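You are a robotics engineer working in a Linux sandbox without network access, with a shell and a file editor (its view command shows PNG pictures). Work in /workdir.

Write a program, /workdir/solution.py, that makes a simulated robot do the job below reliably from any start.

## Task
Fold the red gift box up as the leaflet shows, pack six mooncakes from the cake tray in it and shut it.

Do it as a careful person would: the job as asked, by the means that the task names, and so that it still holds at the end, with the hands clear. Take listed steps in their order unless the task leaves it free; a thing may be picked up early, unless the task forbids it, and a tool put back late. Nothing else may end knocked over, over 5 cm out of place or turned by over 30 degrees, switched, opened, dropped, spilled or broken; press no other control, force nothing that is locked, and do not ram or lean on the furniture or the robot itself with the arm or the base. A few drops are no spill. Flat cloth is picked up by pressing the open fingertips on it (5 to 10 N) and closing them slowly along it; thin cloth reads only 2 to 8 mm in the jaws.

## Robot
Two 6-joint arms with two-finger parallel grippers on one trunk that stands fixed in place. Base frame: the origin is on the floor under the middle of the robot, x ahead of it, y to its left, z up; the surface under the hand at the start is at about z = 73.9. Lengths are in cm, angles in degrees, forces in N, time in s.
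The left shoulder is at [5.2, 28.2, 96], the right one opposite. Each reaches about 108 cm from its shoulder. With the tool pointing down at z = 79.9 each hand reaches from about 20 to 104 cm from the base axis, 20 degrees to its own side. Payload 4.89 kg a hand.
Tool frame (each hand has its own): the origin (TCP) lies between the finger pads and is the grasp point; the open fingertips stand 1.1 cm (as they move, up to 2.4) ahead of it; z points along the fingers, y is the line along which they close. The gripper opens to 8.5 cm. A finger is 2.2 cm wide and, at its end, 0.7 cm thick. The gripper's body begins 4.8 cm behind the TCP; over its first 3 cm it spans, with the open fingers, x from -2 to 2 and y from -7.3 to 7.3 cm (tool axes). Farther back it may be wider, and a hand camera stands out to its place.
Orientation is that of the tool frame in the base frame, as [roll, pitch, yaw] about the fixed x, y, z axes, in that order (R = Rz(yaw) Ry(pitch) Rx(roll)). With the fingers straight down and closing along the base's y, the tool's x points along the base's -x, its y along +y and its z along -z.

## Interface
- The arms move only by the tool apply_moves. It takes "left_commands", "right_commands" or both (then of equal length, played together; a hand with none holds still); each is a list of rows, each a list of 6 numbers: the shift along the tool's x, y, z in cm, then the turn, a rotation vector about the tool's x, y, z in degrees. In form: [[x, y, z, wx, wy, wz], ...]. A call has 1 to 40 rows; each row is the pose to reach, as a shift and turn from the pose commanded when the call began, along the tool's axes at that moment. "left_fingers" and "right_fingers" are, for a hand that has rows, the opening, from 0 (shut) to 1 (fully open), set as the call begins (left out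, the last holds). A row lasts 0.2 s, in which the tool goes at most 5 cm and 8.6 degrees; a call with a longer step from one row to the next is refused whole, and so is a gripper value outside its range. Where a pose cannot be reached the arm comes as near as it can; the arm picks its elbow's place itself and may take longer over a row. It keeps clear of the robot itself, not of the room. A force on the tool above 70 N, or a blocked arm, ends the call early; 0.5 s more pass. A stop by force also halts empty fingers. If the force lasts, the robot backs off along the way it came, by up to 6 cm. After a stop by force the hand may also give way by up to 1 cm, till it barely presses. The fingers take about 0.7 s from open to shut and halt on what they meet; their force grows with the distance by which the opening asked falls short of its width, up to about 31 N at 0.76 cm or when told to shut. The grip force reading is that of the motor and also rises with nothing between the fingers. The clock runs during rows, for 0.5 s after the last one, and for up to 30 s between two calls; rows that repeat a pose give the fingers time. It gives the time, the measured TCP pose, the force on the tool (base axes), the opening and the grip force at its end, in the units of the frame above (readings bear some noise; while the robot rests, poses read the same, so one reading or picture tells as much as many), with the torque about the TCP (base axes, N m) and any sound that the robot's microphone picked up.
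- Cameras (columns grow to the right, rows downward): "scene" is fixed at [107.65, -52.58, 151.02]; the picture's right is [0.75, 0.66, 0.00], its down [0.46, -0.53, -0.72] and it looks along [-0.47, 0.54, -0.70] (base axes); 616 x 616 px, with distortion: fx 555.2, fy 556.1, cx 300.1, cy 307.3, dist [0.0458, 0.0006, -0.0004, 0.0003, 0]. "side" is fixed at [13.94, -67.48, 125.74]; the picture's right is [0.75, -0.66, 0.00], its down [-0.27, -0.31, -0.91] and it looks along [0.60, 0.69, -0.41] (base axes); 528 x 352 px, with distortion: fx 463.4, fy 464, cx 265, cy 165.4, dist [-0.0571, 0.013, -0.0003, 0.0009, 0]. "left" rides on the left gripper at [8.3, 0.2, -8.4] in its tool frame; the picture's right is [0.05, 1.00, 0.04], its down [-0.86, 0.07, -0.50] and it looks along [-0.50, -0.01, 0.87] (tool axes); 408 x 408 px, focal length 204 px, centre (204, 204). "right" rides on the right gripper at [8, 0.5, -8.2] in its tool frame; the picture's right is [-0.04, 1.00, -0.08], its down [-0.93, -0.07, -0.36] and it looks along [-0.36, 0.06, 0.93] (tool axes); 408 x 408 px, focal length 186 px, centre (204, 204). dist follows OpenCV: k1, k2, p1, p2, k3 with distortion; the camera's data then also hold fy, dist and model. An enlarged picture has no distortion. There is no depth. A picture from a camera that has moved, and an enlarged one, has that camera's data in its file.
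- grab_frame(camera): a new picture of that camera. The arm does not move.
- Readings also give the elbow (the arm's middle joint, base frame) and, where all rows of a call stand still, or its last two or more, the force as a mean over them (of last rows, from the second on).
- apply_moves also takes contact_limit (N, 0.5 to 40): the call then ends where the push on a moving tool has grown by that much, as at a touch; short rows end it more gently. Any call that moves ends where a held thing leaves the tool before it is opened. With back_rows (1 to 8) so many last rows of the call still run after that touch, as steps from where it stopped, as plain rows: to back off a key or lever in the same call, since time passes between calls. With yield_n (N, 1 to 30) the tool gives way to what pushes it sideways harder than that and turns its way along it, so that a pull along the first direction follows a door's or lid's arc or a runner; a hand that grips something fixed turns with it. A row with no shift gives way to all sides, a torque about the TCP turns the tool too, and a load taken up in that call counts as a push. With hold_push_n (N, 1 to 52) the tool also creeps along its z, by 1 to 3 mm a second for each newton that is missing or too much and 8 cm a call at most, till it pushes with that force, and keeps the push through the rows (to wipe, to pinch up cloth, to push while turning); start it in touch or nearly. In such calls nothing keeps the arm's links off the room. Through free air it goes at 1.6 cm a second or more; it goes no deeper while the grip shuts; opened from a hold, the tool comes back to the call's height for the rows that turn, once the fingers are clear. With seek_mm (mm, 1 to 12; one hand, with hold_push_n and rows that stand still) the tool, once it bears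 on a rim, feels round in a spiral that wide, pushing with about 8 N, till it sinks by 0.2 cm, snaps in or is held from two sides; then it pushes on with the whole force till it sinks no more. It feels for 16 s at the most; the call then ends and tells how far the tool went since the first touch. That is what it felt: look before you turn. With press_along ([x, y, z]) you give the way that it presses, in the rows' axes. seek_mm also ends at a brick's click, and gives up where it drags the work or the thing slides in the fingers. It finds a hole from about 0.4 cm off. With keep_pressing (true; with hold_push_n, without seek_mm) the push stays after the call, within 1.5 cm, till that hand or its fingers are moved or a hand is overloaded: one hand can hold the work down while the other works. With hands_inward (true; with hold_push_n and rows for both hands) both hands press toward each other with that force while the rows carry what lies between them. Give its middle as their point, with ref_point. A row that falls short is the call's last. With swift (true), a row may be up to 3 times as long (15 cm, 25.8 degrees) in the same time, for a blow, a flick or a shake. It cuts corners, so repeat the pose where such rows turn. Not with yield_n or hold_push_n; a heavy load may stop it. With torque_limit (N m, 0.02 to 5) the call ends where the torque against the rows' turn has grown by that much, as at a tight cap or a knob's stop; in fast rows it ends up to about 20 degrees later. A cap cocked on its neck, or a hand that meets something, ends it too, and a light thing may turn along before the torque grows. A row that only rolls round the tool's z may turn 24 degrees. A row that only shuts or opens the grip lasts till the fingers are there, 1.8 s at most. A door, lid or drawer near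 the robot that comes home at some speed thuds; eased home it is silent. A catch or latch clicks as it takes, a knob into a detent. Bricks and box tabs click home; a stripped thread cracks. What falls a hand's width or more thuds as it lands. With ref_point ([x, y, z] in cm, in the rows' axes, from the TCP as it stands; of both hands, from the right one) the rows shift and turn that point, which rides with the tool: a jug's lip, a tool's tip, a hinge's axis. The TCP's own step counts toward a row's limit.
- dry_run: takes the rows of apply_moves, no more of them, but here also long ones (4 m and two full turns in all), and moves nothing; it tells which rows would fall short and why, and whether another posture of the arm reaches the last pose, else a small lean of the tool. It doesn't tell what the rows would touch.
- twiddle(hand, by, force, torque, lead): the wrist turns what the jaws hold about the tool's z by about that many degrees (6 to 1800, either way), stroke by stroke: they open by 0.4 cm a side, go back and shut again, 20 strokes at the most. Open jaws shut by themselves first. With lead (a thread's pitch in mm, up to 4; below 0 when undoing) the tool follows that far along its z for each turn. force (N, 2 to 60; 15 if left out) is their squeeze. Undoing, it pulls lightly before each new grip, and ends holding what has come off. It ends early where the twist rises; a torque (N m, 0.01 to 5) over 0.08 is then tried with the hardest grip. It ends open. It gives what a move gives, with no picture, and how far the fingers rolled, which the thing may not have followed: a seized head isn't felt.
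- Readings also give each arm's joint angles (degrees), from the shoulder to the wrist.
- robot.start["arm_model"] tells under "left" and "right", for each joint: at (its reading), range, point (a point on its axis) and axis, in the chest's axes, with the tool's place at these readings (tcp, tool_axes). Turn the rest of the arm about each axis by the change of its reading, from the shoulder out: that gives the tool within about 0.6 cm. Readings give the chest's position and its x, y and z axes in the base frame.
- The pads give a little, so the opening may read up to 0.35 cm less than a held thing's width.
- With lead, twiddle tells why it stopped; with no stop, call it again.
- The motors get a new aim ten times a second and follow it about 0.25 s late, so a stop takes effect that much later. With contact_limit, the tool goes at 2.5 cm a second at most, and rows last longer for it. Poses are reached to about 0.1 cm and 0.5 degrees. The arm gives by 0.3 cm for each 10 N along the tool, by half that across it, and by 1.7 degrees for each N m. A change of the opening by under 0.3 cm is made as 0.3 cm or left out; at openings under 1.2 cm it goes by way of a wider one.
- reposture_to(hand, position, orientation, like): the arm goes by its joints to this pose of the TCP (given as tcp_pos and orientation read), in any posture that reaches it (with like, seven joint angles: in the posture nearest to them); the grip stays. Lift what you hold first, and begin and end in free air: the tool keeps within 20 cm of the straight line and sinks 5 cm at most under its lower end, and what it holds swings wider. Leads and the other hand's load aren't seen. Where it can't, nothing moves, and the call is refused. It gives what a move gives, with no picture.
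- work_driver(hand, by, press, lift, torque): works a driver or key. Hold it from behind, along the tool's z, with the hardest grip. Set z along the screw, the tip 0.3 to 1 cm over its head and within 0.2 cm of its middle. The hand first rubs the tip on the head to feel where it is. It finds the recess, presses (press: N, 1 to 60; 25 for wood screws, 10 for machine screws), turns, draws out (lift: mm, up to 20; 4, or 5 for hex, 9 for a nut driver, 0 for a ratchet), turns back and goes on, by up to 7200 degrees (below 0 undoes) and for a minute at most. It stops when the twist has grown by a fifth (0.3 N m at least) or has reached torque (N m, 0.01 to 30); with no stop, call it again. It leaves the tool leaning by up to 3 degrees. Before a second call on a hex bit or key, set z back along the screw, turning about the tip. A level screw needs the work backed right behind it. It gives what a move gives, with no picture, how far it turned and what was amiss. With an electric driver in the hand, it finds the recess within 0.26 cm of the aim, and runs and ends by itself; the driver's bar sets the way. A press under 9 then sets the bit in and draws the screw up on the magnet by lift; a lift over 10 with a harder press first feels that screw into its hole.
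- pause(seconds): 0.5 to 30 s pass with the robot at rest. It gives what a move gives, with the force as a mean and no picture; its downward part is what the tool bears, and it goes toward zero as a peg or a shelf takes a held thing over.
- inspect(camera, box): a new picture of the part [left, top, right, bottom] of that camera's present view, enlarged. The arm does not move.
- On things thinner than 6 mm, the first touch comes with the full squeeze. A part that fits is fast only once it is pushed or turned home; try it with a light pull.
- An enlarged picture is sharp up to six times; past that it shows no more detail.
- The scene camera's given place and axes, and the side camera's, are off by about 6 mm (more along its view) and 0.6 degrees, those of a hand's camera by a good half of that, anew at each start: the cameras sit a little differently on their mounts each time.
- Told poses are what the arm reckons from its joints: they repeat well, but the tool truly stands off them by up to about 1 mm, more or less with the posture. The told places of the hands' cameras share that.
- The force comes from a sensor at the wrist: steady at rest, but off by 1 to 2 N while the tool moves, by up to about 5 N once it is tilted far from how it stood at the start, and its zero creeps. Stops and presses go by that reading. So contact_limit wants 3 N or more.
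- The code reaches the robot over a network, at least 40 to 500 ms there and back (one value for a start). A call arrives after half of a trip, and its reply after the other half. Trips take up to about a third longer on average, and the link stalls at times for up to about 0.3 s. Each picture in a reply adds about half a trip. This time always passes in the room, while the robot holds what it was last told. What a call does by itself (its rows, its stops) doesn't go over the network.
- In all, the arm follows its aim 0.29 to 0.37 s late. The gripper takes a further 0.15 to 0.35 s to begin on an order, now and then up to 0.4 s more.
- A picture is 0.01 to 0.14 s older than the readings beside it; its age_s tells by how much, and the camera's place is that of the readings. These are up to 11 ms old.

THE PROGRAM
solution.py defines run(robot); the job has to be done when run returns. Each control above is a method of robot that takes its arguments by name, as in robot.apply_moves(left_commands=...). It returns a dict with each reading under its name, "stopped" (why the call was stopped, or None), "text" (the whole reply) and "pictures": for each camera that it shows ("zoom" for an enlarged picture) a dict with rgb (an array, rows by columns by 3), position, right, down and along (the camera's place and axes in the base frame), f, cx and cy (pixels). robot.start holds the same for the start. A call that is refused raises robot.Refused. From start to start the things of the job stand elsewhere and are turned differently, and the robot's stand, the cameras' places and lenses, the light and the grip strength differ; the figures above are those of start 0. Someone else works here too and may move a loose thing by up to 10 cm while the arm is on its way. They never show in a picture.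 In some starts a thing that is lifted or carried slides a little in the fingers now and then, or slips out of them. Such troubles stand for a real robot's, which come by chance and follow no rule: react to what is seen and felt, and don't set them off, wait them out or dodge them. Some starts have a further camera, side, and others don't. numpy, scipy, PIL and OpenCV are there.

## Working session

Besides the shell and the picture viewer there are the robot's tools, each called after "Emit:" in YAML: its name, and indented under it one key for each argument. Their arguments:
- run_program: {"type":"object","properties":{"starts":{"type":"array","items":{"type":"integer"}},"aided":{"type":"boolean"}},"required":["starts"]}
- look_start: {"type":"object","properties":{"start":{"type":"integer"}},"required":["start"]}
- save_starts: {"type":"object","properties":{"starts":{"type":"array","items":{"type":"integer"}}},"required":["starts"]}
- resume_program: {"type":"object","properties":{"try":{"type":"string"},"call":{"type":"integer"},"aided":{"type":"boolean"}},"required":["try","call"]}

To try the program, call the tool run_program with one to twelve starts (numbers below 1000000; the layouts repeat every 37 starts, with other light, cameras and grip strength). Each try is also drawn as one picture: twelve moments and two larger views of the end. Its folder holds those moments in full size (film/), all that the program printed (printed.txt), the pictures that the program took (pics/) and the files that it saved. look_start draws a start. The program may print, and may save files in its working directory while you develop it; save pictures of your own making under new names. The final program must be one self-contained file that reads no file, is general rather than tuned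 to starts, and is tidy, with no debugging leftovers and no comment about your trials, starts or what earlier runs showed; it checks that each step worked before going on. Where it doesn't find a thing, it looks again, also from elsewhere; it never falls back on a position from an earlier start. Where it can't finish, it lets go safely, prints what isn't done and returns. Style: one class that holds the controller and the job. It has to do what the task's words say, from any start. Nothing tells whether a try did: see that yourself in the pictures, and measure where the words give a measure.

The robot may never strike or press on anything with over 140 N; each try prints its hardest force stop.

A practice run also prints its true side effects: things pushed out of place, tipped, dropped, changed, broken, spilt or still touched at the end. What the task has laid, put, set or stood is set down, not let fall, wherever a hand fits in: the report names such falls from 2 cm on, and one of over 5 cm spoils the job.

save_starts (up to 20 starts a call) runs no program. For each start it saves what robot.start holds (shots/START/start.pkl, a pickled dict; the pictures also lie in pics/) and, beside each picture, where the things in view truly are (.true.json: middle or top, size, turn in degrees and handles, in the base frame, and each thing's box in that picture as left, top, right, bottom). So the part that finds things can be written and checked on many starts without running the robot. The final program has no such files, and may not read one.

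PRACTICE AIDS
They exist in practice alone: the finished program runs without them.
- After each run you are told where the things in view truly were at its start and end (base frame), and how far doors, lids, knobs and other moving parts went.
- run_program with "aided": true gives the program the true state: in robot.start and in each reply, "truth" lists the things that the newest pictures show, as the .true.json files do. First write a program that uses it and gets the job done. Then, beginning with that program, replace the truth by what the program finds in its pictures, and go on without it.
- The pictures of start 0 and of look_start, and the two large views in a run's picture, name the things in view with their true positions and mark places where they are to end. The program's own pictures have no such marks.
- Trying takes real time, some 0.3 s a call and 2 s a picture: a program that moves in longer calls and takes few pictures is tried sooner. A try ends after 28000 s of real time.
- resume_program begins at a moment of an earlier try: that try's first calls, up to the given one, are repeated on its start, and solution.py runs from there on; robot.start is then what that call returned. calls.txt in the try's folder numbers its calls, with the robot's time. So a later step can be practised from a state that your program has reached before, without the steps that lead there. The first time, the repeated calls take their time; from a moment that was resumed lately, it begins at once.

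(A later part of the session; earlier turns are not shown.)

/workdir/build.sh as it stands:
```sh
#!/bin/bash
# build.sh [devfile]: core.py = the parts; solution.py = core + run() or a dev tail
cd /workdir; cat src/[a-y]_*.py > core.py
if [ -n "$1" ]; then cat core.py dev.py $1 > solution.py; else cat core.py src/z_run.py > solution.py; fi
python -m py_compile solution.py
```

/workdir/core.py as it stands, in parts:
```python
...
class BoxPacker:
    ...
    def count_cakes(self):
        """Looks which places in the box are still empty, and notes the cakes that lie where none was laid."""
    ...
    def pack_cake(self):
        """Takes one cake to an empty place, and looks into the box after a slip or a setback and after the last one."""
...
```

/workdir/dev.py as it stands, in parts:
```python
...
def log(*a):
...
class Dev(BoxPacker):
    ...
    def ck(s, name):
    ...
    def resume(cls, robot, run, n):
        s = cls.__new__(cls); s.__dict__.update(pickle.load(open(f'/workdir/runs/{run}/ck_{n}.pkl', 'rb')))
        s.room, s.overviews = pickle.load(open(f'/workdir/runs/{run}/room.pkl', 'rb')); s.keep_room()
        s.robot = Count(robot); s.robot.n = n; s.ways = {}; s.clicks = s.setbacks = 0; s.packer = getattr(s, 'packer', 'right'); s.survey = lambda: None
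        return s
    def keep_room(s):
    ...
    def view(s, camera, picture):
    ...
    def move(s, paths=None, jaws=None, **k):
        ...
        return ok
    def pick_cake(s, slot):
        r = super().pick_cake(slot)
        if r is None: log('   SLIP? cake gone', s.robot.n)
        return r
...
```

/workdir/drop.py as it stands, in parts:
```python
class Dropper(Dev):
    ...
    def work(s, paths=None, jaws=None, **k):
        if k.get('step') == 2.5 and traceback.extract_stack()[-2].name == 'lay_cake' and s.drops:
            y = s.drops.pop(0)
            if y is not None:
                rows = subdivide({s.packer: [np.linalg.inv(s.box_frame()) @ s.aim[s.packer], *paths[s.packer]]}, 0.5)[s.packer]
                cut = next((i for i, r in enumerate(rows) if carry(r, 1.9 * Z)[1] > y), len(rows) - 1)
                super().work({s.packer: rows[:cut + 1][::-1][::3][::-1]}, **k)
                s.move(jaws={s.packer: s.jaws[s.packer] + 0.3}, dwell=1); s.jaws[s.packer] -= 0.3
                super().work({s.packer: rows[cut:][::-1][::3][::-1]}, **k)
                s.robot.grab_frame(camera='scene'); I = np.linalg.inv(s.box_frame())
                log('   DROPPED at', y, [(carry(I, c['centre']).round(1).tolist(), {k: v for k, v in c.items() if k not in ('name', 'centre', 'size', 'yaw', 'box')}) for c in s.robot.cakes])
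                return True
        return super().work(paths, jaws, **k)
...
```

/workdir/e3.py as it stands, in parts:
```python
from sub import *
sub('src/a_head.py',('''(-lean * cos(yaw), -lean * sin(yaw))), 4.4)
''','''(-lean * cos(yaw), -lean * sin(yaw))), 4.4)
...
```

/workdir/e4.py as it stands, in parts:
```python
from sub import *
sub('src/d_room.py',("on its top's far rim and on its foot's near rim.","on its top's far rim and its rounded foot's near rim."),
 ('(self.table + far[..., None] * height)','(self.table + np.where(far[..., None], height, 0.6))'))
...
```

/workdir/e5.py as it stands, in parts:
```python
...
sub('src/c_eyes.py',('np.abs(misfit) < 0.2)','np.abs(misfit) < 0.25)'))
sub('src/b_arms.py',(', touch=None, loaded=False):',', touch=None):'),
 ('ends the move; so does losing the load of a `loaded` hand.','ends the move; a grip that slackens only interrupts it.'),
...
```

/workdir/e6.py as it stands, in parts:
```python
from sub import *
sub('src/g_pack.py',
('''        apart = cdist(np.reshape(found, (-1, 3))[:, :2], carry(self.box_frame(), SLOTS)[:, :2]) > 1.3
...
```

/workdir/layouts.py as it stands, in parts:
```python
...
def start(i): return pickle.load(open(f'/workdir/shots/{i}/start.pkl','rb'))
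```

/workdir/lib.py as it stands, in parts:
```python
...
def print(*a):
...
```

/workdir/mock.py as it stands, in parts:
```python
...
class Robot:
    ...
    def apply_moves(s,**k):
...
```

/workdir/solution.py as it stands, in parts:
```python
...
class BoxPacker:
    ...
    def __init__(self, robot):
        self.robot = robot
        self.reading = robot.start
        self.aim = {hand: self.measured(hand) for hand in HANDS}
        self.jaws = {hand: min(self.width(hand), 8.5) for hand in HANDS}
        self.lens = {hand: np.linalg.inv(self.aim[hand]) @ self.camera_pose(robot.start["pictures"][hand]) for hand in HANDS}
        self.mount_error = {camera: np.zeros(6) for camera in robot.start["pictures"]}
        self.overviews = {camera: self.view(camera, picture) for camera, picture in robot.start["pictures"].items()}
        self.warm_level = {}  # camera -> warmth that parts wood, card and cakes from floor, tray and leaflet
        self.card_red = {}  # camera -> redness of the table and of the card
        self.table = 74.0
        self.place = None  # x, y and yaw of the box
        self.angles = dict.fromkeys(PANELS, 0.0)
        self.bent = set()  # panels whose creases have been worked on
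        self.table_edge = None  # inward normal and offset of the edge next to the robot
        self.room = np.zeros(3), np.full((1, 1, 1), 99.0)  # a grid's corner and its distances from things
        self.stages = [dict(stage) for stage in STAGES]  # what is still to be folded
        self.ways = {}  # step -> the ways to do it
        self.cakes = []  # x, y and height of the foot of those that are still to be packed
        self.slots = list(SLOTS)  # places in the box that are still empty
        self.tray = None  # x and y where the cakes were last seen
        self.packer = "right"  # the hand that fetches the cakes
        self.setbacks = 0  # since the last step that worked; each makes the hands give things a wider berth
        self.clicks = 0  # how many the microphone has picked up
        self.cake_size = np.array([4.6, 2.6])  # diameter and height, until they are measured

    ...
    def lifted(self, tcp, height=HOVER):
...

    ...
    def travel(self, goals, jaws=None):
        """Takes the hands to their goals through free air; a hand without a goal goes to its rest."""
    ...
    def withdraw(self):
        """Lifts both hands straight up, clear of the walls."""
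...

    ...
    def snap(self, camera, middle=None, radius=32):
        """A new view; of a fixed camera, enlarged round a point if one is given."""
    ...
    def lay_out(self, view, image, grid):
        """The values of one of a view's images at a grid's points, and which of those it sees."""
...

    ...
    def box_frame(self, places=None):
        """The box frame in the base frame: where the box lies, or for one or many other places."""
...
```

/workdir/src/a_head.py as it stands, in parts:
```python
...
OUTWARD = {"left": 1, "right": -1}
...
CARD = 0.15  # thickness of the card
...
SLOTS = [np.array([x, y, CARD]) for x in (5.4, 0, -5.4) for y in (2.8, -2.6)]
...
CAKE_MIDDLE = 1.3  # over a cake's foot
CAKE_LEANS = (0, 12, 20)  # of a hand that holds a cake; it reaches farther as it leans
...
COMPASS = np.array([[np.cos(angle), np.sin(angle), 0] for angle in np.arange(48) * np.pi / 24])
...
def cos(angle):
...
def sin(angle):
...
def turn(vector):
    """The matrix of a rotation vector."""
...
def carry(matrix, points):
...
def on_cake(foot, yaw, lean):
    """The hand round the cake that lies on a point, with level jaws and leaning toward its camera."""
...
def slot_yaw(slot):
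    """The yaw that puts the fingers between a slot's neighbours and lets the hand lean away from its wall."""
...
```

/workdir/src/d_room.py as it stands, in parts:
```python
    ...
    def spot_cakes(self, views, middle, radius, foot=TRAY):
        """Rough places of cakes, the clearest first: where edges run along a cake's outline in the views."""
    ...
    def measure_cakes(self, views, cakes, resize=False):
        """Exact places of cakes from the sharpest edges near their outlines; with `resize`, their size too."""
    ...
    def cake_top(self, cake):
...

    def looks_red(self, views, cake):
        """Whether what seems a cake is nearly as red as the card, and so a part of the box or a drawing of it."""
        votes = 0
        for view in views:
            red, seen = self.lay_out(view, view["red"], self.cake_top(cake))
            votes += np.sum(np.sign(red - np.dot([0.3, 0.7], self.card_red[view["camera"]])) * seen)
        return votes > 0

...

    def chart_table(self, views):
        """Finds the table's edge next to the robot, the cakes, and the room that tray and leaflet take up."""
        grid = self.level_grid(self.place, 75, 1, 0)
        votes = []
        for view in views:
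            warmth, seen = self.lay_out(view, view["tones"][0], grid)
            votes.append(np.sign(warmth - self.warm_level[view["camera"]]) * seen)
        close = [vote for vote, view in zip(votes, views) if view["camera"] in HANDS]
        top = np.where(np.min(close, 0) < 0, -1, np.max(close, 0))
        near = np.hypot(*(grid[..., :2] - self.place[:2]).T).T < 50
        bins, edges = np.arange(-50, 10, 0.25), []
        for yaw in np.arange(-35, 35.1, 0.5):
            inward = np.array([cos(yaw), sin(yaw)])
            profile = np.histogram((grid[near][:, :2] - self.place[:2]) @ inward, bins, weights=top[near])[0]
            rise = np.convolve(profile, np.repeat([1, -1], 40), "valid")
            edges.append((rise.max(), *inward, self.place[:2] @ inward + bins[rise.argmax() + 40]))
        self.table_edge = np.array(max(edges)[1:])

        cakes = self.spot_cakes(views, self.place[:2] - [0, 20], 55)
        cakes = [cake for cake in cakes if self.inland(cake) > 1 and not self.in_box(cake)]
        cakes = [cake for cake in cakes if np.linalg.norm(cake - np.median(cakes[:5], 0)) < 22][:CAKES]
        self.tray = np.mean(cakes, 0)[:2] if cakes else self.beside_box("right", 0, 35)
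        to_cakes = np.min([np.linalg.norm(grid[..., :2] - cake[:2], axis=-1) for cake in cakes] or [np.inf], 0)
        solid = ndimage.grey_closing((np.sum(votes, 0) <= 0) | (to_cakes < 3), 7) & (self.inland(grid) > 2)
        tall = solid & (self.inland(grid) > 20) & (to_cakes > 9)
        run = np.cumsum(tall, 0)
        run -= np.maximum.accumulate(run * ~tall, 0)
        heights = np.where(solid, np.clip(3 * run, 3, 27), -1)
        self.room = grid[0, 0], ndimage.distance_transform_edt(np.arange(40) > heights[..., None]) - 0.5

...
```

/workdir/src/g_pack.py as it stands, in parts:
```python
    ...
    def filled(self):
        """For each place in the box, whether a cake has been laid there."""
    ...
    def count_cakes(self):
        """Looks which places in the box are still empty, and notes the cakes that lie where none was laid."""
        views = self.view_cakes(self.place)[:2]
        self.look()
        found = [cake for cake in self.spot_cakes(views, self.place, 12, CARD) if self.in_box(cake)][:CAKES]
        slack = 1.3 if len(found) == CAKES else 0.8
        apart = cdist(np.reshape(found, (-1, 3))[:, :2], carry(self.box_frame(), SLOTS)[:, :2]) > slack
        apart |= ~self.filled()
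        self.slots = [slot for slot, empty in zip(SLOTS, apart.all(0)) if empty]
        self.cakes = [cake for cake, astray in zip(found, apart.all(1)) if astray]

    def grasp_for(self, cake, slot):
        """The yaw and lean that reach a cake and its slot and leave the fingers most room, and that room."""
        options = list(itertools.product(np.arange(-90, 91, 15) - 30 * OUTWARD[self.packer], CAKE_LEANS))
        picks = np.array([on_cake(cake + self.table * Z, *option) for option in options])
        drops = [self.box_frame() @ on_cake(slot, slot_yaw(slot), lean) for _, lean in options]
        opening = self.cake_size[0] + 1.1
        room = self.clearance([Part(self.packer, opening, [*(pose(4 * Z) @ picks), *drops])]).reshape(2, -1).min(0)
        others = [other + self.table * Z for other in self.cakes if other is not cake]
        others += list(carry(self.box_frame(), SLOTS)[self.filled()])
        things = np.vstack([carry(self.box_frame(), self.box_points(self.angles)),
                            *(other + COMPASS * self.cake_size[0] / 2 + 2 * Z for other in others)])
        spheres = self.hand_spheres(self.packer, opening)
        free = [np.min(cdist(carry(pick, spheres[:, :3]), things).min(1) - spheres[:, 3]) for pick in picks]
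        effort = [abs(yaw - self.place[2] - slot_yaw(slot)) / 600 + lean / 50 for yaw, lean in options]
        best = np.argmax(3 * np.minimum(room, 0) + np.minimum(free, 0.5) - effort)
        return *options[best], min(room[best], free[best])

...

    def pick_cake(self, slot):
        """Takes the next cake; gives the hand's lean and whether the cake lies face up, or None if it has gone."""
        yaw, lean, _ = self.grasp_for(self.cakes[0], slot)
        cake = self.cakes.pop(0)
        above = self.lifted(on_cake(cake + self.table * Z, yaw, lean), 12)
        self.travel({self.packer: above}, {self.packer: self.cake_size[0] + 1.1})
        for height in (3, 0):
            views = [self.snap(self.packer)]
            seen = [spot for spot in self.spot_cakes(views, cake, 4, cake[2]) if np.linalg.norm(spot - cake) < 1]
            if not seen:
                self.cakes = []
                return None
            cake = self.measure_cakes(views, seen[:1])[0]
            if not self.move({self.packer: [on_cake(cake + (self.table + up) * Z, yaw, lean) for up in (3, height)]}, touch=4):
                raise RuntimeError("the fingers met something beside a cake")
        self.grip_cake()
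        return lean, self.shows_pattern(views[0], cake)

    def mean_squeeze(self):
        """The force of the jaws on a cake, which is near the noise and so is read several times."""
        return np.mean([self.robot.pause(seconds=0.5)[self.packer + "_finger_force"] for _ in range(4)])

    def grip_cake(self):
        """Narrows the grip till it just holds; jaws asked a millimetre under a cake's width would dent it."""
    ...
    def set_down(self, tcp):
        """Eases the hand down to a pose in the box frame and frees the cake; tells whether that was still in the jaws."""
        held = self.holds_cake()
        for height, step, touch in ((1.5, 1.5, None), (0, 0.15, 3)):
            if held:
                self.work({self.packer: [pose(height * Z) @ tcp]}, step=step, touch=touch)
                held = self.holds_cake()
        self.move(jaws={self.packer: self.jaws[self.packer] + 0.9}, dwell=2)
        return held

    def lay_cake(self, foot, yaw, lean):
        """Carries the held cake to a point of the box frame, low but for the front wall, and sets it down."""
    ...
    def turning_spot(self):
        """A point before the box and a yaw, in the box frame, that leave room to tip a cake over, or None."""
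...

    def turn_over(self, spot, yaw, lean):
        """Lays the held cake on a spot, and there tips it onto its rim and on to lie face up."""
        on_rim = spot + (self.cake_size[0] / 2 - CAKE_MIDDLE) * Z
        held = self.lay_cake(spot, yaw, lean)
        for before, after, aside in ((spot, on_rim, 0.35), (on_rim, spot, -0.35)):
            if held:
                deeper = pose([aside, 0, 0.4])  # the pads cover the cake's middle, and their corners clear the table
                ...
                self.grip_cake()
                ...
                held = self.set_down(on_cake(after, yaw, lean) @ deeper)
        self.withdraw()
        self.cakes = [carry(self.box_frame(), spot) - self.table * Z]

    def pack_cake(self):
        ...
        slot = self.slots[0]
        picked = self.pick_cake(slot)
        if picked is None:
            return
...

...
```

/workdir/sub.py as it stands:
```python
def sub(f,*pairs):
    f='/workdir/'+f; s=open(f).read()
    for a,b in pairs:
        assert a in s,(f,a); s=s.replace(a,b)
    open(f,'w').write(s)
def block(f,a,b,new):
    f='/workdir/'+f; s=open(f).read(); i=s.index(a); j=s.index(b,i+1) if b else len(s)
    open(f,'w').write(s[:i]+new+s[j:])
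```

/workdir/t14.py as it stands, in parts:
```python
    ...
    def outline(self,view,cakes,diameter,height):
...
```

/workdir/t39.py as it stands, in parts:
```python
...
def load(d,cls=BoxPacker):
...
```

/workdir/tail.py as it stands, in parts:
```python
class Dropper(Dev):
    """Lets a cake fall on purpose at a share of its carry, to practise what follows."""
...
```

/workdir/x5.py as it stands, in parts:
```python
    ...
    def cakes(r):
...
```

View /workdir/v/m.png

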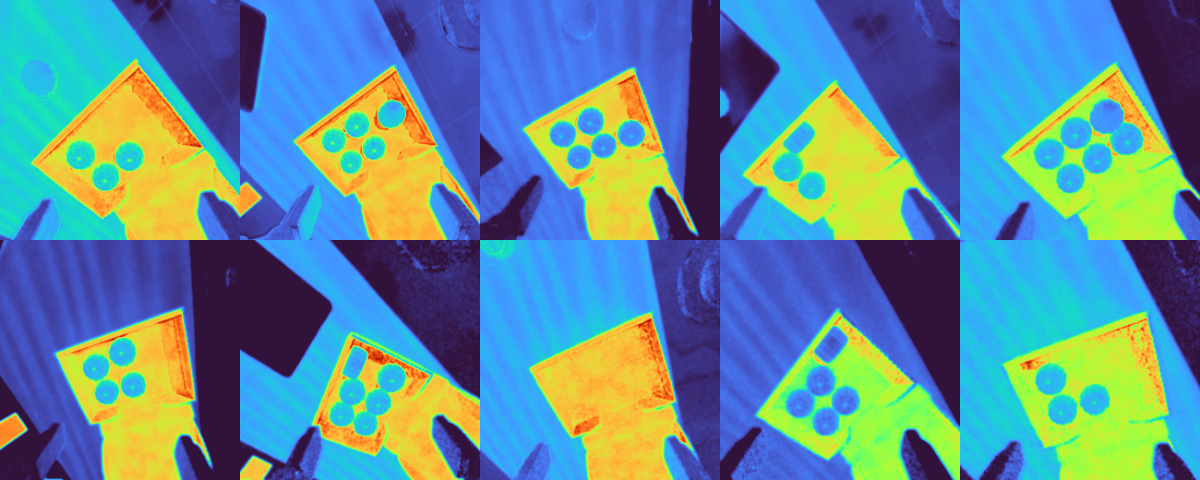

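```bash
cd /workdir && python - <<'E'
from sub import *
sub('src/a_head.py',
('''        self.slots = list(SLOTS)''','''        self.axis = None  # its yaw, while the next cake stands on its rim
        self.tried = []  # yaws at which the hand has gone for a cake since it last packed one
        self.slipped = False  # whether a cake has left the jaws on its way
        self.slots = list(SLOTS)'''))
block('src/d_room.py','    def looks_red(self','    def chart_table','''    def reddish(self, view, points):
        """1 for points that look nearly as red as the card, -1 for other ones and 0 for those that are hidden."""
        red, seen = self.lay_out(view, view["red"], points)
        return np.sign(red - np.dot([0.3, 0.7], self.card_red[view["camera"]])) * seen

    def looks_red(self, views, cake):
        """Whether what seems a cake is a part of the box or a drawing of it."""
        return np.sum([self.reddish(view, self.cake_top(cake)) for view in views]) > 0

    def shows_pattern(self, view, cake):
        """Whether a cake's top bears the stamped pattern; its underside is plain."""
        hue, _ = self.lay_out(view, view["tones"][1], self.cake_top(cake))
        return np.std(hue - cv2.GaussianBlur(hue, (0, 0), 3)) > 0.016

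    def spot_standing(self, views, laid):
        """Makes a cake the next one that stands on its rim among those laid in the box: none lying flat fits its outline."""
        radius, half = self.cake_size / 2
        edges = np.vstack([COMPASS[::3] * (radius - 0.2) + side * (half - 0.3) * Z for side in (-1, 1)])
        spots, yaws = np.mgrid[-8:8.1:0.2, -5.6:5.7:0.2, CARD:1].reshape(3, -1).T, np.arange(0, 180, 10)

        def fit(rotation, height):
            points = spots[:, None] + height * Z + edges @ rotation.T
            free = np.all(np.linalg.norm((points[:, :, None] - laid)[..., :2], axis=-1) > radius, -1)
            return np.mean(free & np.all([self.reddish(view, carry(self.box_frame(), points)) < 0 for view in views], 0), 1)

        fits = np.array([fit(turn(yaw * Z) @ turn(90 * Y), radius) for yaw in yaws])
        if fits.max() > 0.9 and fit(np.eye(3), half).max() < 0.8:
            ways, places = np.nonzero(fits > fits.max() - 0.1)
            self.axis = self.place[2] + np.angle(np.exp(2j * np.radians(yaws[ways])).sum(), deg=True) / 2
            self.cakes = [carry(self.box_frame(), spots[places].mean(0)) + (radius - CAKE_MIDDLE - self.table) * Z]

''')
sub('src/g_pack.py',
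('''        self.cakes = [cake for cake, astray in zip(found, apart.all(1)) if astray]
''','''        self.cakes, self.axis = [cake for cake, astray in zip(found, apart.all(1)) if astray], None
        if self.slipped and self.slots:
            self.spot_standing(views, np.array(SLOTS)[self.filled()])
'''),
('''        options = list(itertools.product(np.arange(-90, 91, 15) - 30 * OUTWARD[self.packer], CAKE_LEANS))
''','''        yaws = np.arange(-90, 91, 15) - 30 * OUTWARD[self.packer]
        if self.axis is not None:
            yaws = [yaw for yaw in range(-120, 121, 5) if abs(sin(yaw - self.axis)) < 0.2]
        options = list(itertools.product(yaws, CAKE_LEANS))
'''),
('''        best = np.argmax(3 * np.minimum(room, 0) + np.minimum(free, 0.5) - effort)
''','''        failed = [sum(cos(yaw - tried) ** 4 for tried in self.tried) / 3 for yaw, _ in options]
        best = np.argmax(3 * np.minimum(room, 0) + np.minimum(free, 0.5) - effort - failed)
'''),
('''        self.move(jaws={self.packer: self.jaws[self.packer] + 0.9}, dwell=2)
        return held''','''        self.move(jaws={self.packer: self.jaws[self.packer] + 0.9}, dwell=2)
        self.slipped |= not held
        return held'''),
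('''    def turn_over(self, spot, yaw, lean):
        """Lays the held cake on a spot, and there tips it onto its rim and on to lie face up."""
        on_rim = spot + (self.cake_size[0] / 2 - CAKE_MIDDLE) * Z
        held = self.lay_cake(spot, yaw, lean)
        for before, after, aside in ((spot, on_rim, 0.35), (on_rim, spot, -0.35)):
''','''    def turn_over(self, spot, yaw, lean, quarters):
        """Lays the held cake on a spot, and there tips it by one or two quarter turns."""
        on_rim = spot + (self.cake_size[0] / 2 - CAKE_MIDDLE) * Z
        turns = [(spot, on_rim, 0.35), (on_rim, spot, -0.35)][-quarters:]
        held = self.lay_cake(turns[0][0], yaw, lean)
        for before, after, aside in turns:
'''),
('''        self.cakes = [carry(self.box_frame(), spot) - self.table * Z]
''','''        self.cakes, self.axis = [carry(self.box_frame(), spot) - self.table * Z], None
'''))
block('src/g_pack.py','    def pick_cake','    def mean_squeeze','''    def pick_cake(self, cake, yaw, lean):
        """Takes a cake; tells how many quarter turns it is from lying face up, or None if it has gone."""
        above = self.lifted(on_cake(cake + self.table * Z, yaw, lean), 12)
        self.travel({self.packer: above}, {self.packer: self.cake_size[0] + 1.1})
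        quarters = 1
        for height in (3, 0):
            if self.axis is None:
                views = [self.snap(self.packer)]
                seen = [spot for spot in self.spot_cakes(views, cake, 4, cake[2]) if np.linalg.norm(spot - cake) < 1]
                if not seen:
                    return None
                cake = self.measure_cakes(views, seen[:1])[0]
                quarters = 2 if self.slipped and not self.shows_pattern(views[0], cake) else 0
            if not self.move({self.packer: [on_cake(cake + (self.table + up) * Z, yaw, lean) for up in (3, height)]}, touch=4):
                raise RuntimeError("the fingers met something beside a cake")
        self.grip_cake()
        return quarters

''')
block('src/g_pack.py','''        picked = self.pick_cake(slot)''','''        self.withdraw()
        if laid and''','''        yaw, lean, _ = self.grasp_for(self.cakes[0], slot)
        self.tried.append(yaw)
        quarters = self.pick_cake(self.cakes.pop(0), yaw, lean)
        if quarters:
            if spot := self.turning_spot():
                return self.turn_over(*spot, lean, quarters)
            print("There is no room to turn a fallen cake face up; it is packed as it lies.")
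        laid = quarters is not None and self.lay_cake(slot, slot_yaw(slot), lean)
        if laid:
            self.slots, self.tried = self.slots[1:], []
''')
sub('dev.py',('''    def pick_cake(s, slot):
        r = super().pick_cake(slot)
''','''    def pick_cake(s, *a):
        log('   pick', a[0], a[1:], s.axis); r = super().pick_cake(*a)
'''),
("s.survey = lambda: None","s.survey = lambda: None\n        for k, v in (('axis', None), ('tried', []), ('slipped', False)): s.__dict__.setdefault(k, v)"))
sub('drop.py',("s.robot.grab_frame(camera='scene'); I","s.snap('scene'); I"))
E
./build.sh; awk 'length>130' src/*.py; python mock.py 19 | tail -3; cp final_v4.py solution.py
for r in 2003 2005 2006 2007 2008; do echo $r; grep -E "DROPPED|== |SLIP" runs/068_start$r/log.txt | cut -c1-30 | grep -B1 -A2 DROPPED | tr '\n' ';'; grep -E "withdraw" runs/068_start$r/moves.txt | awk '{printf $2" "}' | cut -c60-200; echo; done
```

```text
19 2003
== lay call 354 t 604.3;   DROPPED at -7.0 [([5.5, 3.0;   SLIP;== choose call 372 t 625.2;5 327 364 420 464 502 522 550 578 591 967 994 

2005
== lay call 350 t 654.1;   DROPPED at 0.0 [([5.2, 2.7,;   SLIP;== choose call 368 t 678.4;--;== lay call 445 t 815.3;   DROPPED at -4.0 [([5.3, 2.8;   SLIP;== choose call 463 t 843.2;0 409 455 511 547 567 962 

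2006
== lay call 409 t 772.1;   DROPPED at -2.0 [([5.5, 2.7;   SLIP;== choose call 427 t 799.8;--;== lay call 622 t 1154.4;   DROPPED at -2.0 [([5.1, 2.7;   SLIP;== choose call 640 t 1181.2;6 419 478 531 579 632 725 821 846 864 960 985 1081 1145 1163 1261 

2007
== lay call 286 t 516.6;   DROPPED at -24.0 [([5.3, -2;   SLIP;== choose call 304 t 539.9;--;== lay call 439 t 756.3;   DROPPED at -2.0 [([5.7, -23;   SLIP;== choose call 457 t 778.3;72 414 449 487 524 560 600 636 679 717 764 806 850 899 941 985 1032 1080 1124 1166 1213 1257 1299 1346 1390 1437 1479 1523 1567 1622 1672 172

2008
== lay call 384 t 608.9;   DROPPED at -24.0 [([5.4, 2.;   SLIP;== choose call 402 t 631.9;--;== lay call 459 t 716.6;   DROPPED at -7.0 [([5.5, 3.0;   SLIP;== choose call 477 t 739.4;27 359 394 434 469 564 574 584 
Traceback (most recent call last):
  File "<stdin>", line 2, in <module>
  File "/workdir/sub.py", line 4, in sub
    assert a in s,(f,a); s=s.replace(a,b)
           ^^^^^^
AssertionError: ('/workdir/src/a_head.py', '        self.slots = list(SLOTS)')
Traceback (most recent call last):
  File "/workdir/mock.py", line 39, in <module>
    try: p.do_job()
         ~~~~~~~~^^
  File "/workdir/core.py", line 1433, in do_job
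    self.pack_cake()
    ~~~~~~~~~~~~~~^^
  File "/workdir/core.py", line 1379, in pack_cake
    picked = self.pick_cake(slot)
  File "/workdir/core.py", line 1300, in pick_cake
    self.grip_cake()
    ~~~~~~~~~~~~~~^^
  File "/workdir/core.py", line 1311, in grip_cake
    if self.squeeze(self.packer) > 0.6 and self.mean_squeeze() > 1.15:
                                           ~~~~~~~~~~~~~~~~~^^
  File "/workdir/core.py", line 1305, in mean_squeeze
    return np.mean([self.robot.pause(seconds=0.5)[self.packer + "_finger_force"] for _ in range(4)])
                    ^^^^^^^^^^^^^^^^
AttributeError: 'Robot' object has no attribute 'pause'
```

```bash
cd /workdir && python - <<'E'
from sub import *
sub('src/b_arms.py',
('''        self.slots = list(SLOTS)''','''        self.axis = None  # its yaw, while the next cake stands on its rim
        self.tried = []  # yaws at which the hand has gone for a cake since it last packed one
        self.slipped = False  # whether a cake has left the jaws on its way
        self.slots = list(SLOTS)'''))
block('src/d_room.py','    def looks_red(self','    def chart_table','''    def reddish(self, view, points):
        """1 for points that look nearly as red as the card, -1 for other ones and 0 for those that are hidden."""
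        red, seen = self.lay_out(view, view["red"], points)
        return np.sign(red - np.dot([0.3, 0.7], self.card_red[view["camera"]])) * seen

    def looks_red(self, views, cake):
        """Whether what seems a cake is a part of the box or a drawing of it."""
        return np.sum([self.reddish(view, self.cake_top(cake)) for view in views]) > 0

    def shows_pattern(self, view, cake):
        """Whether a cake's top bears the stamped pattern; its underside is plain."""
        hue, _ = self.lay_out(view, view["tones"][1], self.cake_top(cake))
        return np.std(hue - cv2.GaussianBlur(hue, (0, 0), 3)) > 0.016

    def spot_standing(self, views, laid):
        """Makes a cake the next one that stands on its rim among those laid in the box: none lying flat fits its outline."""
        radius, half = self.cake_size / 2
        edges = np.vstack([COMPASS[::3] * (radius - 0.2) + side * (half - 0.3) * Z for side in (-1, 1)])
        spots, yaws = np.mgrid[-8:8.1:0.2, -5.6:5.7:0.2, CARD:1].reshape(3, -1).T, np.arange(0, 180, 10)

        def fit(rotation, height):
            points = spots[:, None] + height * Z + edges @ rotation.T
            free = np.all(np.linalg.norm((points[:, :, None] - laid)[..., :2], axis=-1) > radius, -1)
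            return np.mean(free & np.all([self.reddish(view, carry(self.box_frame(), points)) < 0 for view in views], 0), 1)

        fits = np.array([fit(turn(yaw * Z) @ turn(90 * Y), radius) for yaw in yaws])
        if fits.max() > 0.9 and fit(np.eye(3), half).max() < 0.8:
            ways, places = np.nonzero(fits > fits.max() - 0.1)
            self.axis = self.place[2] + np.angle(np.exp(2j * np.radians(yaws[ways])).sum(), deg=True) / 2
            self.cakes = [carry(self.box_frame(), spots[places].mean(0)) + (radius - CAKE_MIDDLE - self.table) * Z]

''')
sub('src/g_pack.py',
('''        self.cakes = [cake for cake, astray in zip(found, apart.all(1)) if astray]
''','''        self.cakes, self.axis = [cake for cake, astray in zip(found, apart.all(1)) if astray], None
        if self.slipped and self.slots:
            self.spot_standing(views, np.array(SLOTS)[self.filled()])
'''),
('''        options = list(itertools.product(np.arange(-90, 91, 15) - 30 * OUTWARD[self.packer], CAKE_LEANS))
''','''        yaws = np.arange(-90, 91, 15) - 30 * OUTWARD[self.packer]
        if self.axis is not None:
            yaws = [yaw for yaw in range(-120, 121, 5) if abs(sin(yaw - self.axis)) < 0.2]
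        options = list(itertools.product(yaws, CAKE_LEANS))
'''),
('''        best = np.argmax(3 * np.minimum(room, 0) + np.minimum(free, 0.5) - effort)
''','''        failed = [sum(cos(yaw - tried) ** 4 for tried in self.tried) / 3 for yaw, _ in options]
        best = np.argmax(3 * np.minimum(room, 0) + np.minimum(free, 0.5) - effort - failed)
'''),
('''        self.move(jaws={self.packer: self.jaws[self.packer] + 0.9}, dwell=2)
        return held''','''        self.move(jaws={self.packer: self.jaws[self.packer] + 0.9}, dwell=2)
        self.slipped |= not held
        return held'''),
('''    def turn_over(self, spot, yaw, lean):
        """Lays the held cake on a spot, and there tips it onto its rim and on to lie face up."""
        on_rim = spot + (self.cake_size[0] / 2 - CAKE_MIDDLE) * Z
        held = self.lay_cake(spot, yaw, lean)
        for before, after, aside in ((spot, on_rim, 0.35), (on_rim, spot, -0.35)):
''','''    def turn_over(self, spot, yaw, lean, quarters):
        """Lays the held cake on a spot, and there tips it by one or two quarter turns."""
        on_rim = spot + (self.cake_size[0] / 2 - CAKE_MIDDLE) * Z
        turns = [(spot, on_rim, 0.35), (on_rim, spot, -0.35)][-quarters:]
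        held = self.lay_cake(turns[0][0], yaw, lean)
        for before, after, aside in turns:
'''),
('''        self.cakes = [carry(self.box_frame(), spot) - self.table * Z]
''','''        self.cakes, self.axis = [carry(self.box_frame(), spot) - self.table * Z], None
'''))
block('src/g_pack.py','    def pick_cake','    def mean_squeeze','''    def pick_cake(self, cake, yaw, lean):
        """Takes a cake; tells how many quarter turns it is from lying face up, or None if it has gone."""
        above = self.lifted(on_cake(cake + self.table * Z, yaw, lean), 12)
        self.travel({self.packer: above}, {self.packer: self.cake_size[0] + 1.1})
        quarters = 1
        for height in (3, 0):
            if self.axis is None:
                views = [self.snap(self.packer)]
                seen = [spot for spot in self.spot_cakes(views, cake, 4, cake[2]) if np.linalg.norm(spot - cake) < 1]
                if not seen:
                    return None
                cake = self.measure_cakes(views, seen[:1])[0]
                quarters = 2 if self.slipped and not self.shows_pattern(views[0], cake) else 0
            if not self.move({self.packer: [on_cake(cake + (self.table + up) * Z, yaw, lean) for up in (3, height)]}, touch=4):
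                raise RuntimeError("the fingers met something beside a cake")
        self.grip_cake()
        return quarters

''')
block('src/g_pack.py','''        picked = self.pick_cake(slot)''','''        self.withdraw()
        if laid and''','''        yaw, lean, _ = self.grasp_for(self.cakes[0], slot)
        self.tried.append(yaw)
        quarters = self.pick_cake(self.cakes.pop(0), yaw, lean)
        if quarters:
            if spot := self.turning_spot():
                return self.turn_over(*spot, lean, quarters)
            print("There is no room to turn a fallen cake face up; it is packed as it lies.")
        laid = quarters is not None and self.lay_cake(slot, slot_yaw(slot), lean)
        if laid:
            self.slots, self.tried = self.slots[1:], []
''')
sub('dev.py',('''    def pick_cake(s, slot):
        r = super().pick_cake(slot)
''','''    def pick_cake(s, *a):
        log('   pick', a[0], a[1:], s.axis); r = super().pick_cake(*a)
'''),
("s.survey = lambda: None","s.survey = lambda: None\n        for k, v in (('axis', None), ('tried', []), ('slipped', False)): s.__dict__.setdefault(k, v)"))
sub('drop.py',("s.robot.grab_frame(camera='scene'); I","s.snap('scene'); I"))
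E
./build.sh; awk 'length>130' src/*.py; cp final_v4.py solution.py; cat mock.py
```

```text
# kinematic mock: checks the control flow, row limits and routes offline
import os,sys,time; os.makedirs('/tmp/mock',exist_ok=True); sys.path.insert(0,'/workdir')
from core import *
from layouts import *
from t2 import load
class Robot:
    class Refused(Exception): pass
    def __init__(s,st): s.start=st; s.r=dict(st); s.n=0; s.t=0; s.T={h:pose(st[h+'_tcp_pos'],Rotation.from_euler('xyz',st[h+'_orientation'],degrees=True).as_matrix()) for h in HANDS}
    def apply_moves(s,**k):
        s.n+=1; s.r=dict(s.r); s.r['stopped']=None; s.r['text']='click'
        for h in HANDS:
            if h+'_commands' in k:
                R=np.array(k[h+'_commands']); assert 1<=len(R)<=40; prev=s.T[h]
                for r in R:
                    T=s.T[h]@pose(r[:3],turn(r[3:])); g=gap(prev,T); assert g[0]<5 and g[1]<8.6,g; prev=T
                s.T[h]=T; s.r[h+'_tcp_pos']=T[:3,3]; s.r[h+'_orientation']=Rotation.from_matrix(T[:3,:3]).as_euler('xyz',degrees=True)
                s.r[h+'_wrist_force']=[0,0,15*(carry(T,2.4*Z)[2]<s.table+.2)]
            if h+'_fingers' in k: s.r[h+'_gripper_width']=max(.6,8.5*k[h+'_fingers']); s.r[h+'_finger_force']=4
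        s.t+=.2*len(R)+.7
        return s.r
for i,q in enumerate(load()):
    if len(sys.argv)>1 and str(i) not in sys.argv[1:]: continue
    p=q; p.robot=Robot(start(i)); p.robot.table=p.table; t=time.time()
    tc=[np.array([*c['centre'][:2],TRAY]) for c in truth(i)['cakes']]
    def survey():
        for yaw, height in ((0, 13), (55, 26), (-55, 26)): p.travel({hand: p.lookout(hand, p.beside_box(hand), yaw, height) for hand in HANDS},dict.fromkeys(HANDS,0))
        p.chart_table([v for c,v in p.overviews.items() if c!='side' and c in p.warm_level])
        p.spot_cakes=lambda v,m,r,f=TRAY:[c for c in tc if np.linalg.norm(c[:2]-m[:2])<r]
        p.measure_cakes=lambda v,c,resize=False:c
    p.survey=survey; p.shows_pattern=lambda *a:True; p.looks_red=lambda *a:False; p.look=lambda *a,**k:None; p.snap=lambda *a,**k:None
    lay=p.lay_cake
    def lay2(slot,yaw,lean):
        j=np.argmin([np.linalg.norm(c[:2]-p.aim[p.packer][:2,3]) for c in tc]); tc[j]=carry(p.box_frame(),slot)-p.table*Z; return lay(slot,yaw,lean)
    p.lay_cake=lay2
    def lg():
        import traceback; print(traceback.format_exc()[-900:]); raise SystemExit
    p.let_go=lg
    print(i,end=' ')
    try: p.do_job()
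    except SystemExit: pass
    print(p.robot.n,round(p.robot.t),round(time.time()-t),end=' | ')
```

```bash
cd /workdir && python - <<'E'
from sub import *
sub('mock.py',("    def apply_moves(s,**k):","    def pause(s,**k): return s.r\n    def apply_moves(s,**k):"))
E
python mock.py 19; cat > r3.py <<'E'
CASES = [('068_start2003', 372), ('068_start2006', 640), ('068_start2008', 477), ('068_start2005', 463), ('068_start2007', 304)]
def run(robot):
    t = lambda c: pickle.load(open(f'/workdir/runs/{c[0]}/ck_{c[1]}.pkl', 'rb'))['reading']['right_tcp_pos']
    s = Dropper.resume(robot, *min(CASES, key=lambda c: np.linalg.norm(np.subtract(t(c), robot.start['right_tcp_pos']))))
    s.drops = []; s.slipped = True; s.count_cakes(); n = len(s.slots)
    for _ in range(5):
        s.ck('pack'); s.pack_cake()
        if len(s.slots) < n: break
    s.snap('scene', s.box_frame()[:3, 3], 25)
E
cat drop.py r3.py > tail.py; ./build.sh tail.py
```

```text
19 216 474 5 | 
```

Emit:
resume_program:
  try: "068_start2003"
  call: 372
  aided: true

```text
start 2003: the program ran to its end; ended at 1323 s after 454 calls; force stops 0; side effects: none; picture: runs/071_start2003/film.png
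truly, at the start (base frame, cm): red gift box middle [80.3, 32.7, 73.5], turned 56.0 degrees; mooncake middle [80.0, -4.1, 75.1], turned -104.0 degrees; red gift box inside top [80.2, 32.8, 73.6], turned 56.0 degrees; mooncake middle [95.8, -7.9, 75.1], turned -27.0 degrees; mooncake middle [89.4, -9.4, 75.1], turned 49.0 degrees; mooncake middle [83.0, -9.5, 75.1], turned 160.0 degrees; mooncake middle [94.0, -1.7, 75.1], turned 123.0 degrees; mooncake middle [87.9, -2.3, 75.1], turned -134.0 degrees; red gift box left lid wing middle [57.7, 34.3, 73.5], turned to 0.0 degrees (shut 90.0, open 0.0); red gift box left back ear middle [65.4, 28.0, 73.5], turned to 0.0 degrees (shut 90.0, open 0.0); red gift box lid middle [64.3, 43.4, 73.5], turned to -0.0 degrees (shut 90.0, open 0.0); red gift box back wall middle [72.1, 38.2, 73.5], turned to -0.0 degrees (shut 90.0, open 0.0); red gift box lid flap middle [56.8, 48.4, 73.5], turned to -0.0 degrees (shut 90.0, open 0.0); red gift box left side middle [73.5, 22.6, 73.5], turned to 0.0 degrees (shut 90.0, open 0.0); red gift box right lid wing middle [70.2, 53.0, 73.5], turned to 0.0 degrees (shut 90.0, open 0.0); red gift box right back ear middle [79.0, 48.3, 73.5], turned to 0.0 degrees (shut 90.0, open 0.0)
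truly, at the end (base frame, cm): red gift box middle [77.9, 13.2, 73.5], turned 15.0 degrees; mooncake middle [82.6, 17.2, 74.9], turned -177.0 degrees; red gift box inside top [77.9, 13.3, 73.6], turned 15.0 degrees; mooncake middle [84.1, 12.0, 74.9], turned -27.0 degrees; mooncake middle [77.2, 15.9, 74.9], turned 74.0 degrees; mooncake middle [83.0, -9.5, 75.1], turned 160.0 degrees; mooncake middle [89.4, -9.4, 75.1], turned 49.0 degrees; mooncake middle [87.9, -2.3, 75.1], turned -134.0 degrees; red gift box wall top middle [79.6, 6.4, 78.7], turned to 90.0 degrees (shut 90.0, open 0.0); red gift box left back ear middle [69.5, 18.2, 76.1], turned to 92.0 degrees (shut 90.0, open 0.0); red gift box right back ear middle [82.8, 21.6, 76.1], turned to 91.7 degrees (shut 90.0, open 0.0); red gift box back wall middle [75.5, 22.4, 74.8], turned to 28.6 degrees (shut 90.0, open 0.0); red gift box inner wall middle [79.6, 6.7, 76.2], turned to 89.2 degrees (shut 90.0, open 0.0); red gift box left side middle [68.6, 10.8, 76.1], turned to 89.5 degrees (shut 90.0, open 0.0); red gift box front wall middle [79.7, 6.2, 76.1], turned to 89.5 degrees (shut 90.0, open 0.0); red gift box right side middle [87.2, 15.6, 76.1], turned to 89.3 degrees (shut 90.0, open 0.0)
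truly, parts that move: red gift box left lid wing turns from 90 (shut) to 0 (open) degrees: 0 at the start, 0 to 172 on the way, 90.7 at the end; red gift box left back ear turns from 90 (shut) to 0 (open) degrees: 0 at the start, -46.4 to 171 on the way, 92 at the end; red gift box lid turns from 90 (shut) to 0 (open) degrees: -0 at the start, -0.4 to 8.9 on the way, -0.4 at the end; red gift box back wall turns from 90 (shut) to 0 (open) degrees: -0 at the start, -0.3 to 29.2 on the way, 28.6 at the end; red gift box lid flap turns from 90 (shut) to 0 (open) degrees: -0 at the start, -0 to 160.3 on the way, 49.3 at the end; red gift box left side turns from 90 (shut) to 0 (open) degrees: 0 at the start, 0 to 156.6 on the way, 89.5 at the end; red gift box right lid wing turns from 90 (shut) to 0 (open) degrees: 0 at the start, 0 to 172 on the way, 90.9 at the end; red gift box right back ear turns from 90 (shut) to 0 (open) degrees: 0 at the start, -41.1 to 171.1 on the way, 91.7 at the end
```

Emit:
resume_program:
  try: "068_start2008"
  call: 477
  aided: true

```text
start 2008: the program ran to its end; ended at 992 s after 174 calls; force stops 0; side effects: none; picture: runs/072_start2008/film.png
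truly, at the start (base frame, cm): red gift box middle [69.6, 20.9, 74.0], turned 1.0 degrees; mooncake middle [75.3, 0.9, 75.7], turned -111.0 degrees; red gift box inside top [69.6, 21.0, 74.1], turned 1.0 degrees; mooncake middle [78.0, -4.3, 75.7], turned 17.0 degrees; mooncake middle [75.0, -14.0, 75.6], turned 106.0 degrees; mooncake middle [72.5, -8.1, 75.7], turned -54.0 degrees; mooncake middle [82.5, -9.7, 75.6], turned 113.0 degrees; mooncake middle [69.4, -2.9, 75.7], turned -101.0 degrees; red gift box left back ear middle [57.3, 30.5, 74.0], turned to 0.0 degrees (shut 90.0, open 0.0); red gift box left side middle [57.4, 20.7, 74.0], turned to -0.0 degrees (shut 90.0, open 0.0); red gift box left lid wing middle [58.1, 40.4, 74.0], turned to 0.0 degrees (shut 90.0, open 0.0); red gift box left front ear middle [57.6, 10.8, 74.0], turned to -0.0 degrees (shut 90.0, open 0.0); red gift box back wall middle [69.5, 30.7, 74.0], turned to -0.0 degrees (shut 90.0, open 0.0); red gift box lid middle [69.4, 40.2, 74.0], turned to 0.0 degrees (shut 90.0, open 0.0); red gift box front wall middle [69.7, 11.1, 74.0], turned to -0.0 degrees (shut 90.0, open 0.0); red gift box wall top middle [69.8, 8.2, 74.0], turned to -0.0 degrees (shut 90.0, open 0.0)
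truly, at the end (base frame, cm): red gift box middle [65.8, 24.7, 74.0], turned 20.0 degrees; mooncake middle [70.1, 29.2, 75.4], turned -121.0 degrees; red gift box inside top [65.7, 24.8, 74.1], turned 20.0 degrees; mooncake middle [71.9, 24.0, 75.4], turned -96.0 degrees; mooncake middle [65.1, 27.3, 75.4], turned 22.0 degrees; mooncake middle [66.9, 22.3, 75.4], turned -40.0 degrees; mooncake middle [60.1, 25.4, 75.4], turned 175.0 degrees; mooncake middle [75.0, -13.9, 75.6], turned 107.0 degrees; red gift box left back ear middle [57.0, 28.9, 76.6], turned to 91.5 degrees (shut 90.0, open 0.0); red gift box left side middle [56.7, 21.5, 76.6], turned to 89.6 degrees (shut 90.0, open 0.0); red gift box wall top middle [68.1, 18.1, 79.2], turned to 93.7 degrees (shut 90.0, open 0.0); red gift box left front ear middle [61.8, 15.9, 76.6], turned to 89.6 degrees (shut 90.0, open 0.0); red gift box back wall middle [62.6, 33.6, 75.3], turned to 29.6 degrees (shut 90.0, open 0.0); red gift box inner wall middle [68.0, 18.4, 76.6], turned to 85.5 degrees (shut 90.0, open 0.0); red gift box front wall middle [68.2, 17.9, 76.6], turned to 89.5 degrees (shut 90.0, open 0.0); red gift box lid flap middle [57.7, 47.4, 85.4], turned to 49.1 degrees (shut 90.0, open 0.0)
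truly, parts that move: red gift box left back ear turns from 90 (shut) to 0 (open) degrees: 0 at the start, -49.2 to 170.6 on the way, 91.5 at the end; red gift box left side turns from 90 (shut) to 0 (open) degrees: -0 at the start, -0 to 157.3 on the way, 89.6 at the end; red gift box left lid wing turns from 90 (shut) to 0 (open) degrees: 0 at the start, 0 to 172 on the way, 90.6 at the end; red gift box left front ear turns from 90 (shut) to 0 (open) degrees: -0 at the start, -49.2 to 172 on the way, 89.6 at the end; red gift box back wall turns from 90 (shut) to 0 (open) degrees: -0 at the start, -0.4 to 29.9 on the way, 29.6 at the end; red gift box lid turns from 90 (shut) to 0 (open) degrees: 0 at the start, -0.2 to 8.8 on the way, -0.2 at the end; red gift box front wall turns from 90 (shut) to 0 (open) degrees: -0 at the start, -0 to 90.6 on the way, 89.5 at the end; red gift box wall top turns from 90 (shut) to 0 (open) degrees: -0 at the start, -0 to 102.1 on the way, 93.7 at the end
```

```bash
cd /workdir; ls runs | tail -4; for r in 071_start2003 072_start2008; do echo $r; grep -v -E "look|spot|cakes \[" runs/$r/log.txt | cut -c1-170; done
```

```text
069_start2009
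070_start1068
071_start2003
072_start2008
071_start2003
   count: empty 4 astray [array([79.38,  8.3 ,  1.12])]
== pack call 380 t 633.8
   pick [79.38  8.3   1.12] (-75, 12) 104.58231875864385
   grip right 4.48 0.7 [-12.   -31.     0.97] 120 lean 12
== lay call 438 t 719.6
   tipped True [[5.6, 2.8, 1.5], [5.7, -2.6, 1.5], [-12.2, -30.8, 2.3], [-0.8, -23.1, 1.7], [5.5, -24.7, 1.7], [5.8, -17.4, 1.7]]
   tipped True [[5.6, 2.8, 1.5], [5.7, -2.6, 1.5], [-12.1, -30.9, 1.3], [-0.8, -23.1, 1.7], [5.5, -24.7, 1.7], [5.8, -17.4, 1.7]]
== pack call 526 t 864.4
   pick [ 74.11 -19.93   0.  ] (np.int64(45), 12) None
   pattern 0.004
   pattern 0.005
   grip right 4.44 1.8 [-12 -31   0] 120 lean 12
== lay call 594 t 963.2
   tipped True [[5.6, 2.8, 1.5], [5.7, -2.6, 1.5], [-12.1, -30.9, 1.3], [-0.8, -23.1, 1.7], [5.5, -24.7, 1.7], [5.8, -17.4, 1.7]]
   tipped True [[5.6, 2.8, 1.5], [5.7, -2.6, 1.5], [-12.0, -31.1, 2.3], [-0.8, -23.1, 1.7], [5.5, -24.7, 1.7], [5.8, -17.4, 1.7]]
   STOP 743 stopped in row 10 (right hand): the force on the tool changed by as much as was asked; the commanded pose now lies on the row's li
   tipped True [[5.6, 2.8, 1.5], [5.7, -2.6, 1.5], [-12.0, -31.2, 1.3], [-0.8, -23.1, 1.7], [5.5, -24.7, 1.7], [5.8, -17.4, 1.7]]
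== pack call 747 t 1202.7
   pick [ 74.11 -19.93   0.  ] (np.int64(-15), 12) None
   pattern 0.046
   pattern 0.028
   grip right 4.44 1.8 [0.   2.8  0.15] 45.0 lean 12
== lay call 817 t 1305.0
072_start2008
   count: empty 2 astray [array([62.56, 17.99,  0.91])]
== pack call 485 t 747.1
   pick [62.56 17.99  0.91] (115, 0) 108.47579374769472
   grip right 4.16 1.4 [-18.   -34.     0.76] 120 lean 0
== lay call 543 t 827.0
   tipped True [[5.3, 2.9, 1.5], [5.2, -2.6, 1.5], [-0.1, 2.8, 1.5], [-0.1, -2.5, 1.5], [-18.1, -33.9, 2.1], [-5.0, -39.3, 1.7]]
   tipped True [[5.3, 2.9, 1.5], [5.2, -2.6, 1.5], [-0.1, 2.8, 1.5], [-0.1, -2.5, 1.5], [-18.1, -33.9, 1.3], [-5.0, -39.3, 1.7]]
== pack call 600 t 920.2
   pick [ 60.95 -13.43   0.  ] (np.int64(45), 0) None
   pattern 0.051
   pattern 0.045
   grip right 4.19 0.7 [-5.4   2.8   0.15] 45.0 lean 0
== lay call 642 t 975.0
```

Emit:
resume_program:
  try: "068_start2005"
  call: 463
  aided: true

```text
start 2005: the program ran to its end; ended at 999 s after 95 calls; force stops 0; side effects: mooncake was let fall 4 cm into its place; picture: runs/073_start2005/film.png
truly, at the start (base frame, cm): red gift box middle [71.1, 2.0, 74.3], turned -8.0 degrees; mooncake middle [69.7, -29.0, 75.8], turned -53.0 degrees; red gift box inside top [71.1, 2.1, 74.4], turned -8.0 degrees; mooncake middle [85.1, -31.2, 75.8], turned -117.0 degrees; mooncake middle [78.3, -34.1, 75.8], turned 17.0 degrees; mooncake middle [82.4, -24.2, 75.8], turned -141.0 degrees; mooncake middle [71.1, -37.3, 75.8], turned -59.0 degrees; mooncake middle [75.7, -27.4, 75.8], turned 89.0 degrees; red gift box left side middle [59.0, 3.8, 74.3], turned to 0.0 degrees (shut 90.0, open 0.0); red gift box left front ear middle [57.6, -6.0, 74.3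], turned to -0.0 degrees (shut 90.0, open 0.0); red gift box left back ear middle [60.5, 13.4, 74.3], turned to 0.0 degrees (shut 90.0, open 0.0); red gift box front wall middle [69.7, -7.8, 74.3], turned to -0.0 degrees (shut 90.0, open 0.0); red gift box wall top middle [69.2, -10.6, 74.3], turned to -0.0 degrees (shut 90.0, open 0.0); red gift box back wall middle [72.6, 11.7, 74.3], turned to -0.0 degrees (shut 90.0, open 0.0); red gift box inner wall middle [68.8, -13.3, 74.3], turned to -0.0 degrees (shut 90.0, open 0.0); red gift box left lid wing middle [62.9, 23.0, 74.3], turned to 0.0 degrees (shut 90.0, open 0.0)
truly, at the end (base frame, cm): red gift box middle [67.3, 1.6, 74.3], turned -8.0 degrees; mooncake middle [73.0, 3.4, 75.7], turned -133.0 degrees; red gift box inside top [67.3, 1.7, 74.4], turned -8.0 degrees; mooncake middle [72.5, -1.8, 75.7], turned 82.0 degrees; mooncake middle [67.7, 4.2, 75.7], turned -40.0 degrees; mooncake middle [66.8, -1.0, 75.7], turned 140.0 degrees; mooncake middle [71.1, -37.3, 75.8], turned -59.0 degrees; mooncake middle [78.3, -34.1, 75.8], turned 17.0 degrees; red gift box wall top middle [66.4, -5.4, 79.5], turned to 85.2 degrees (shut 90.0, open 0.0); red gift box inner wall middle [66.4, -5.1, 77.0], turned to 94.0 degrees (shut 90.0, open 0.0); red gift box front wall middle [66.3, -5.6, 76.9], turned to 89.5 degrees (shut 90.0, open 0.0); red gift box right front ear middle [73.0, -6.3, 76.9], turned to 89.6 degrees (shut 90.0, open 0.0); red gift box left front ear middle [59.7, -4.4, 76.9], turned to 89.6 degrees (shut 90.0, open 0.0); red gift box right side middle [76.9, 0.2, 76.9], turned to 89.1 degrees (shut 90.0, open 0.0); red gift box left side middle [57.8, 2.9, 76.9], turned to 89.1 degrees (shut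 90.0, open 0.0); red gift box right back ear middle [75.1, 7.4, 76.9], turned to 92.5 degrees (shut 90.0, open 0.0)
truly, parts that move: red gift box left side turns from 90 (shut) to 0 (open) degrees: 0 at the start, 0 to 156.9 on the way, 89.1 at the end; red gift box left front ear turns from 90 (shut) to 0 (open) degrees: -0 at the start, -48 to 171.7 on the way, 89.6 at the end; red gift box left back ear turns from 90 (shut) to 0 (open) degrees: 0 at the start, -47.9 to 171.7 on the way, 93.3 at the end; red gift box front wall turns from 90 (shut) to 0 (open) degrees: -0 at the start, -0 to 90.5 on the way, 89.5 at the end; red gift box wall top turns from 90 (shut) to 0 (open) degrees: -0 at the start, -0 to 88.5 on the way, 85.2 at the end; red gift box back wall turns from 90 (shut) to 0 (open) degrees: -0 at the start, -0.2 to 29.8 on the way, 29.6 at the end; red gift box inner wall turns from 90 (shut) to 0 (open) degrees: -0 at the start, -0 to 127.8 on the way, 94 at the end; red gift box left lid wing turns from 90 (shut) to 0 (open) degrees: 0 at the start, 0 to 172 on the way, 91.4 at the end
```

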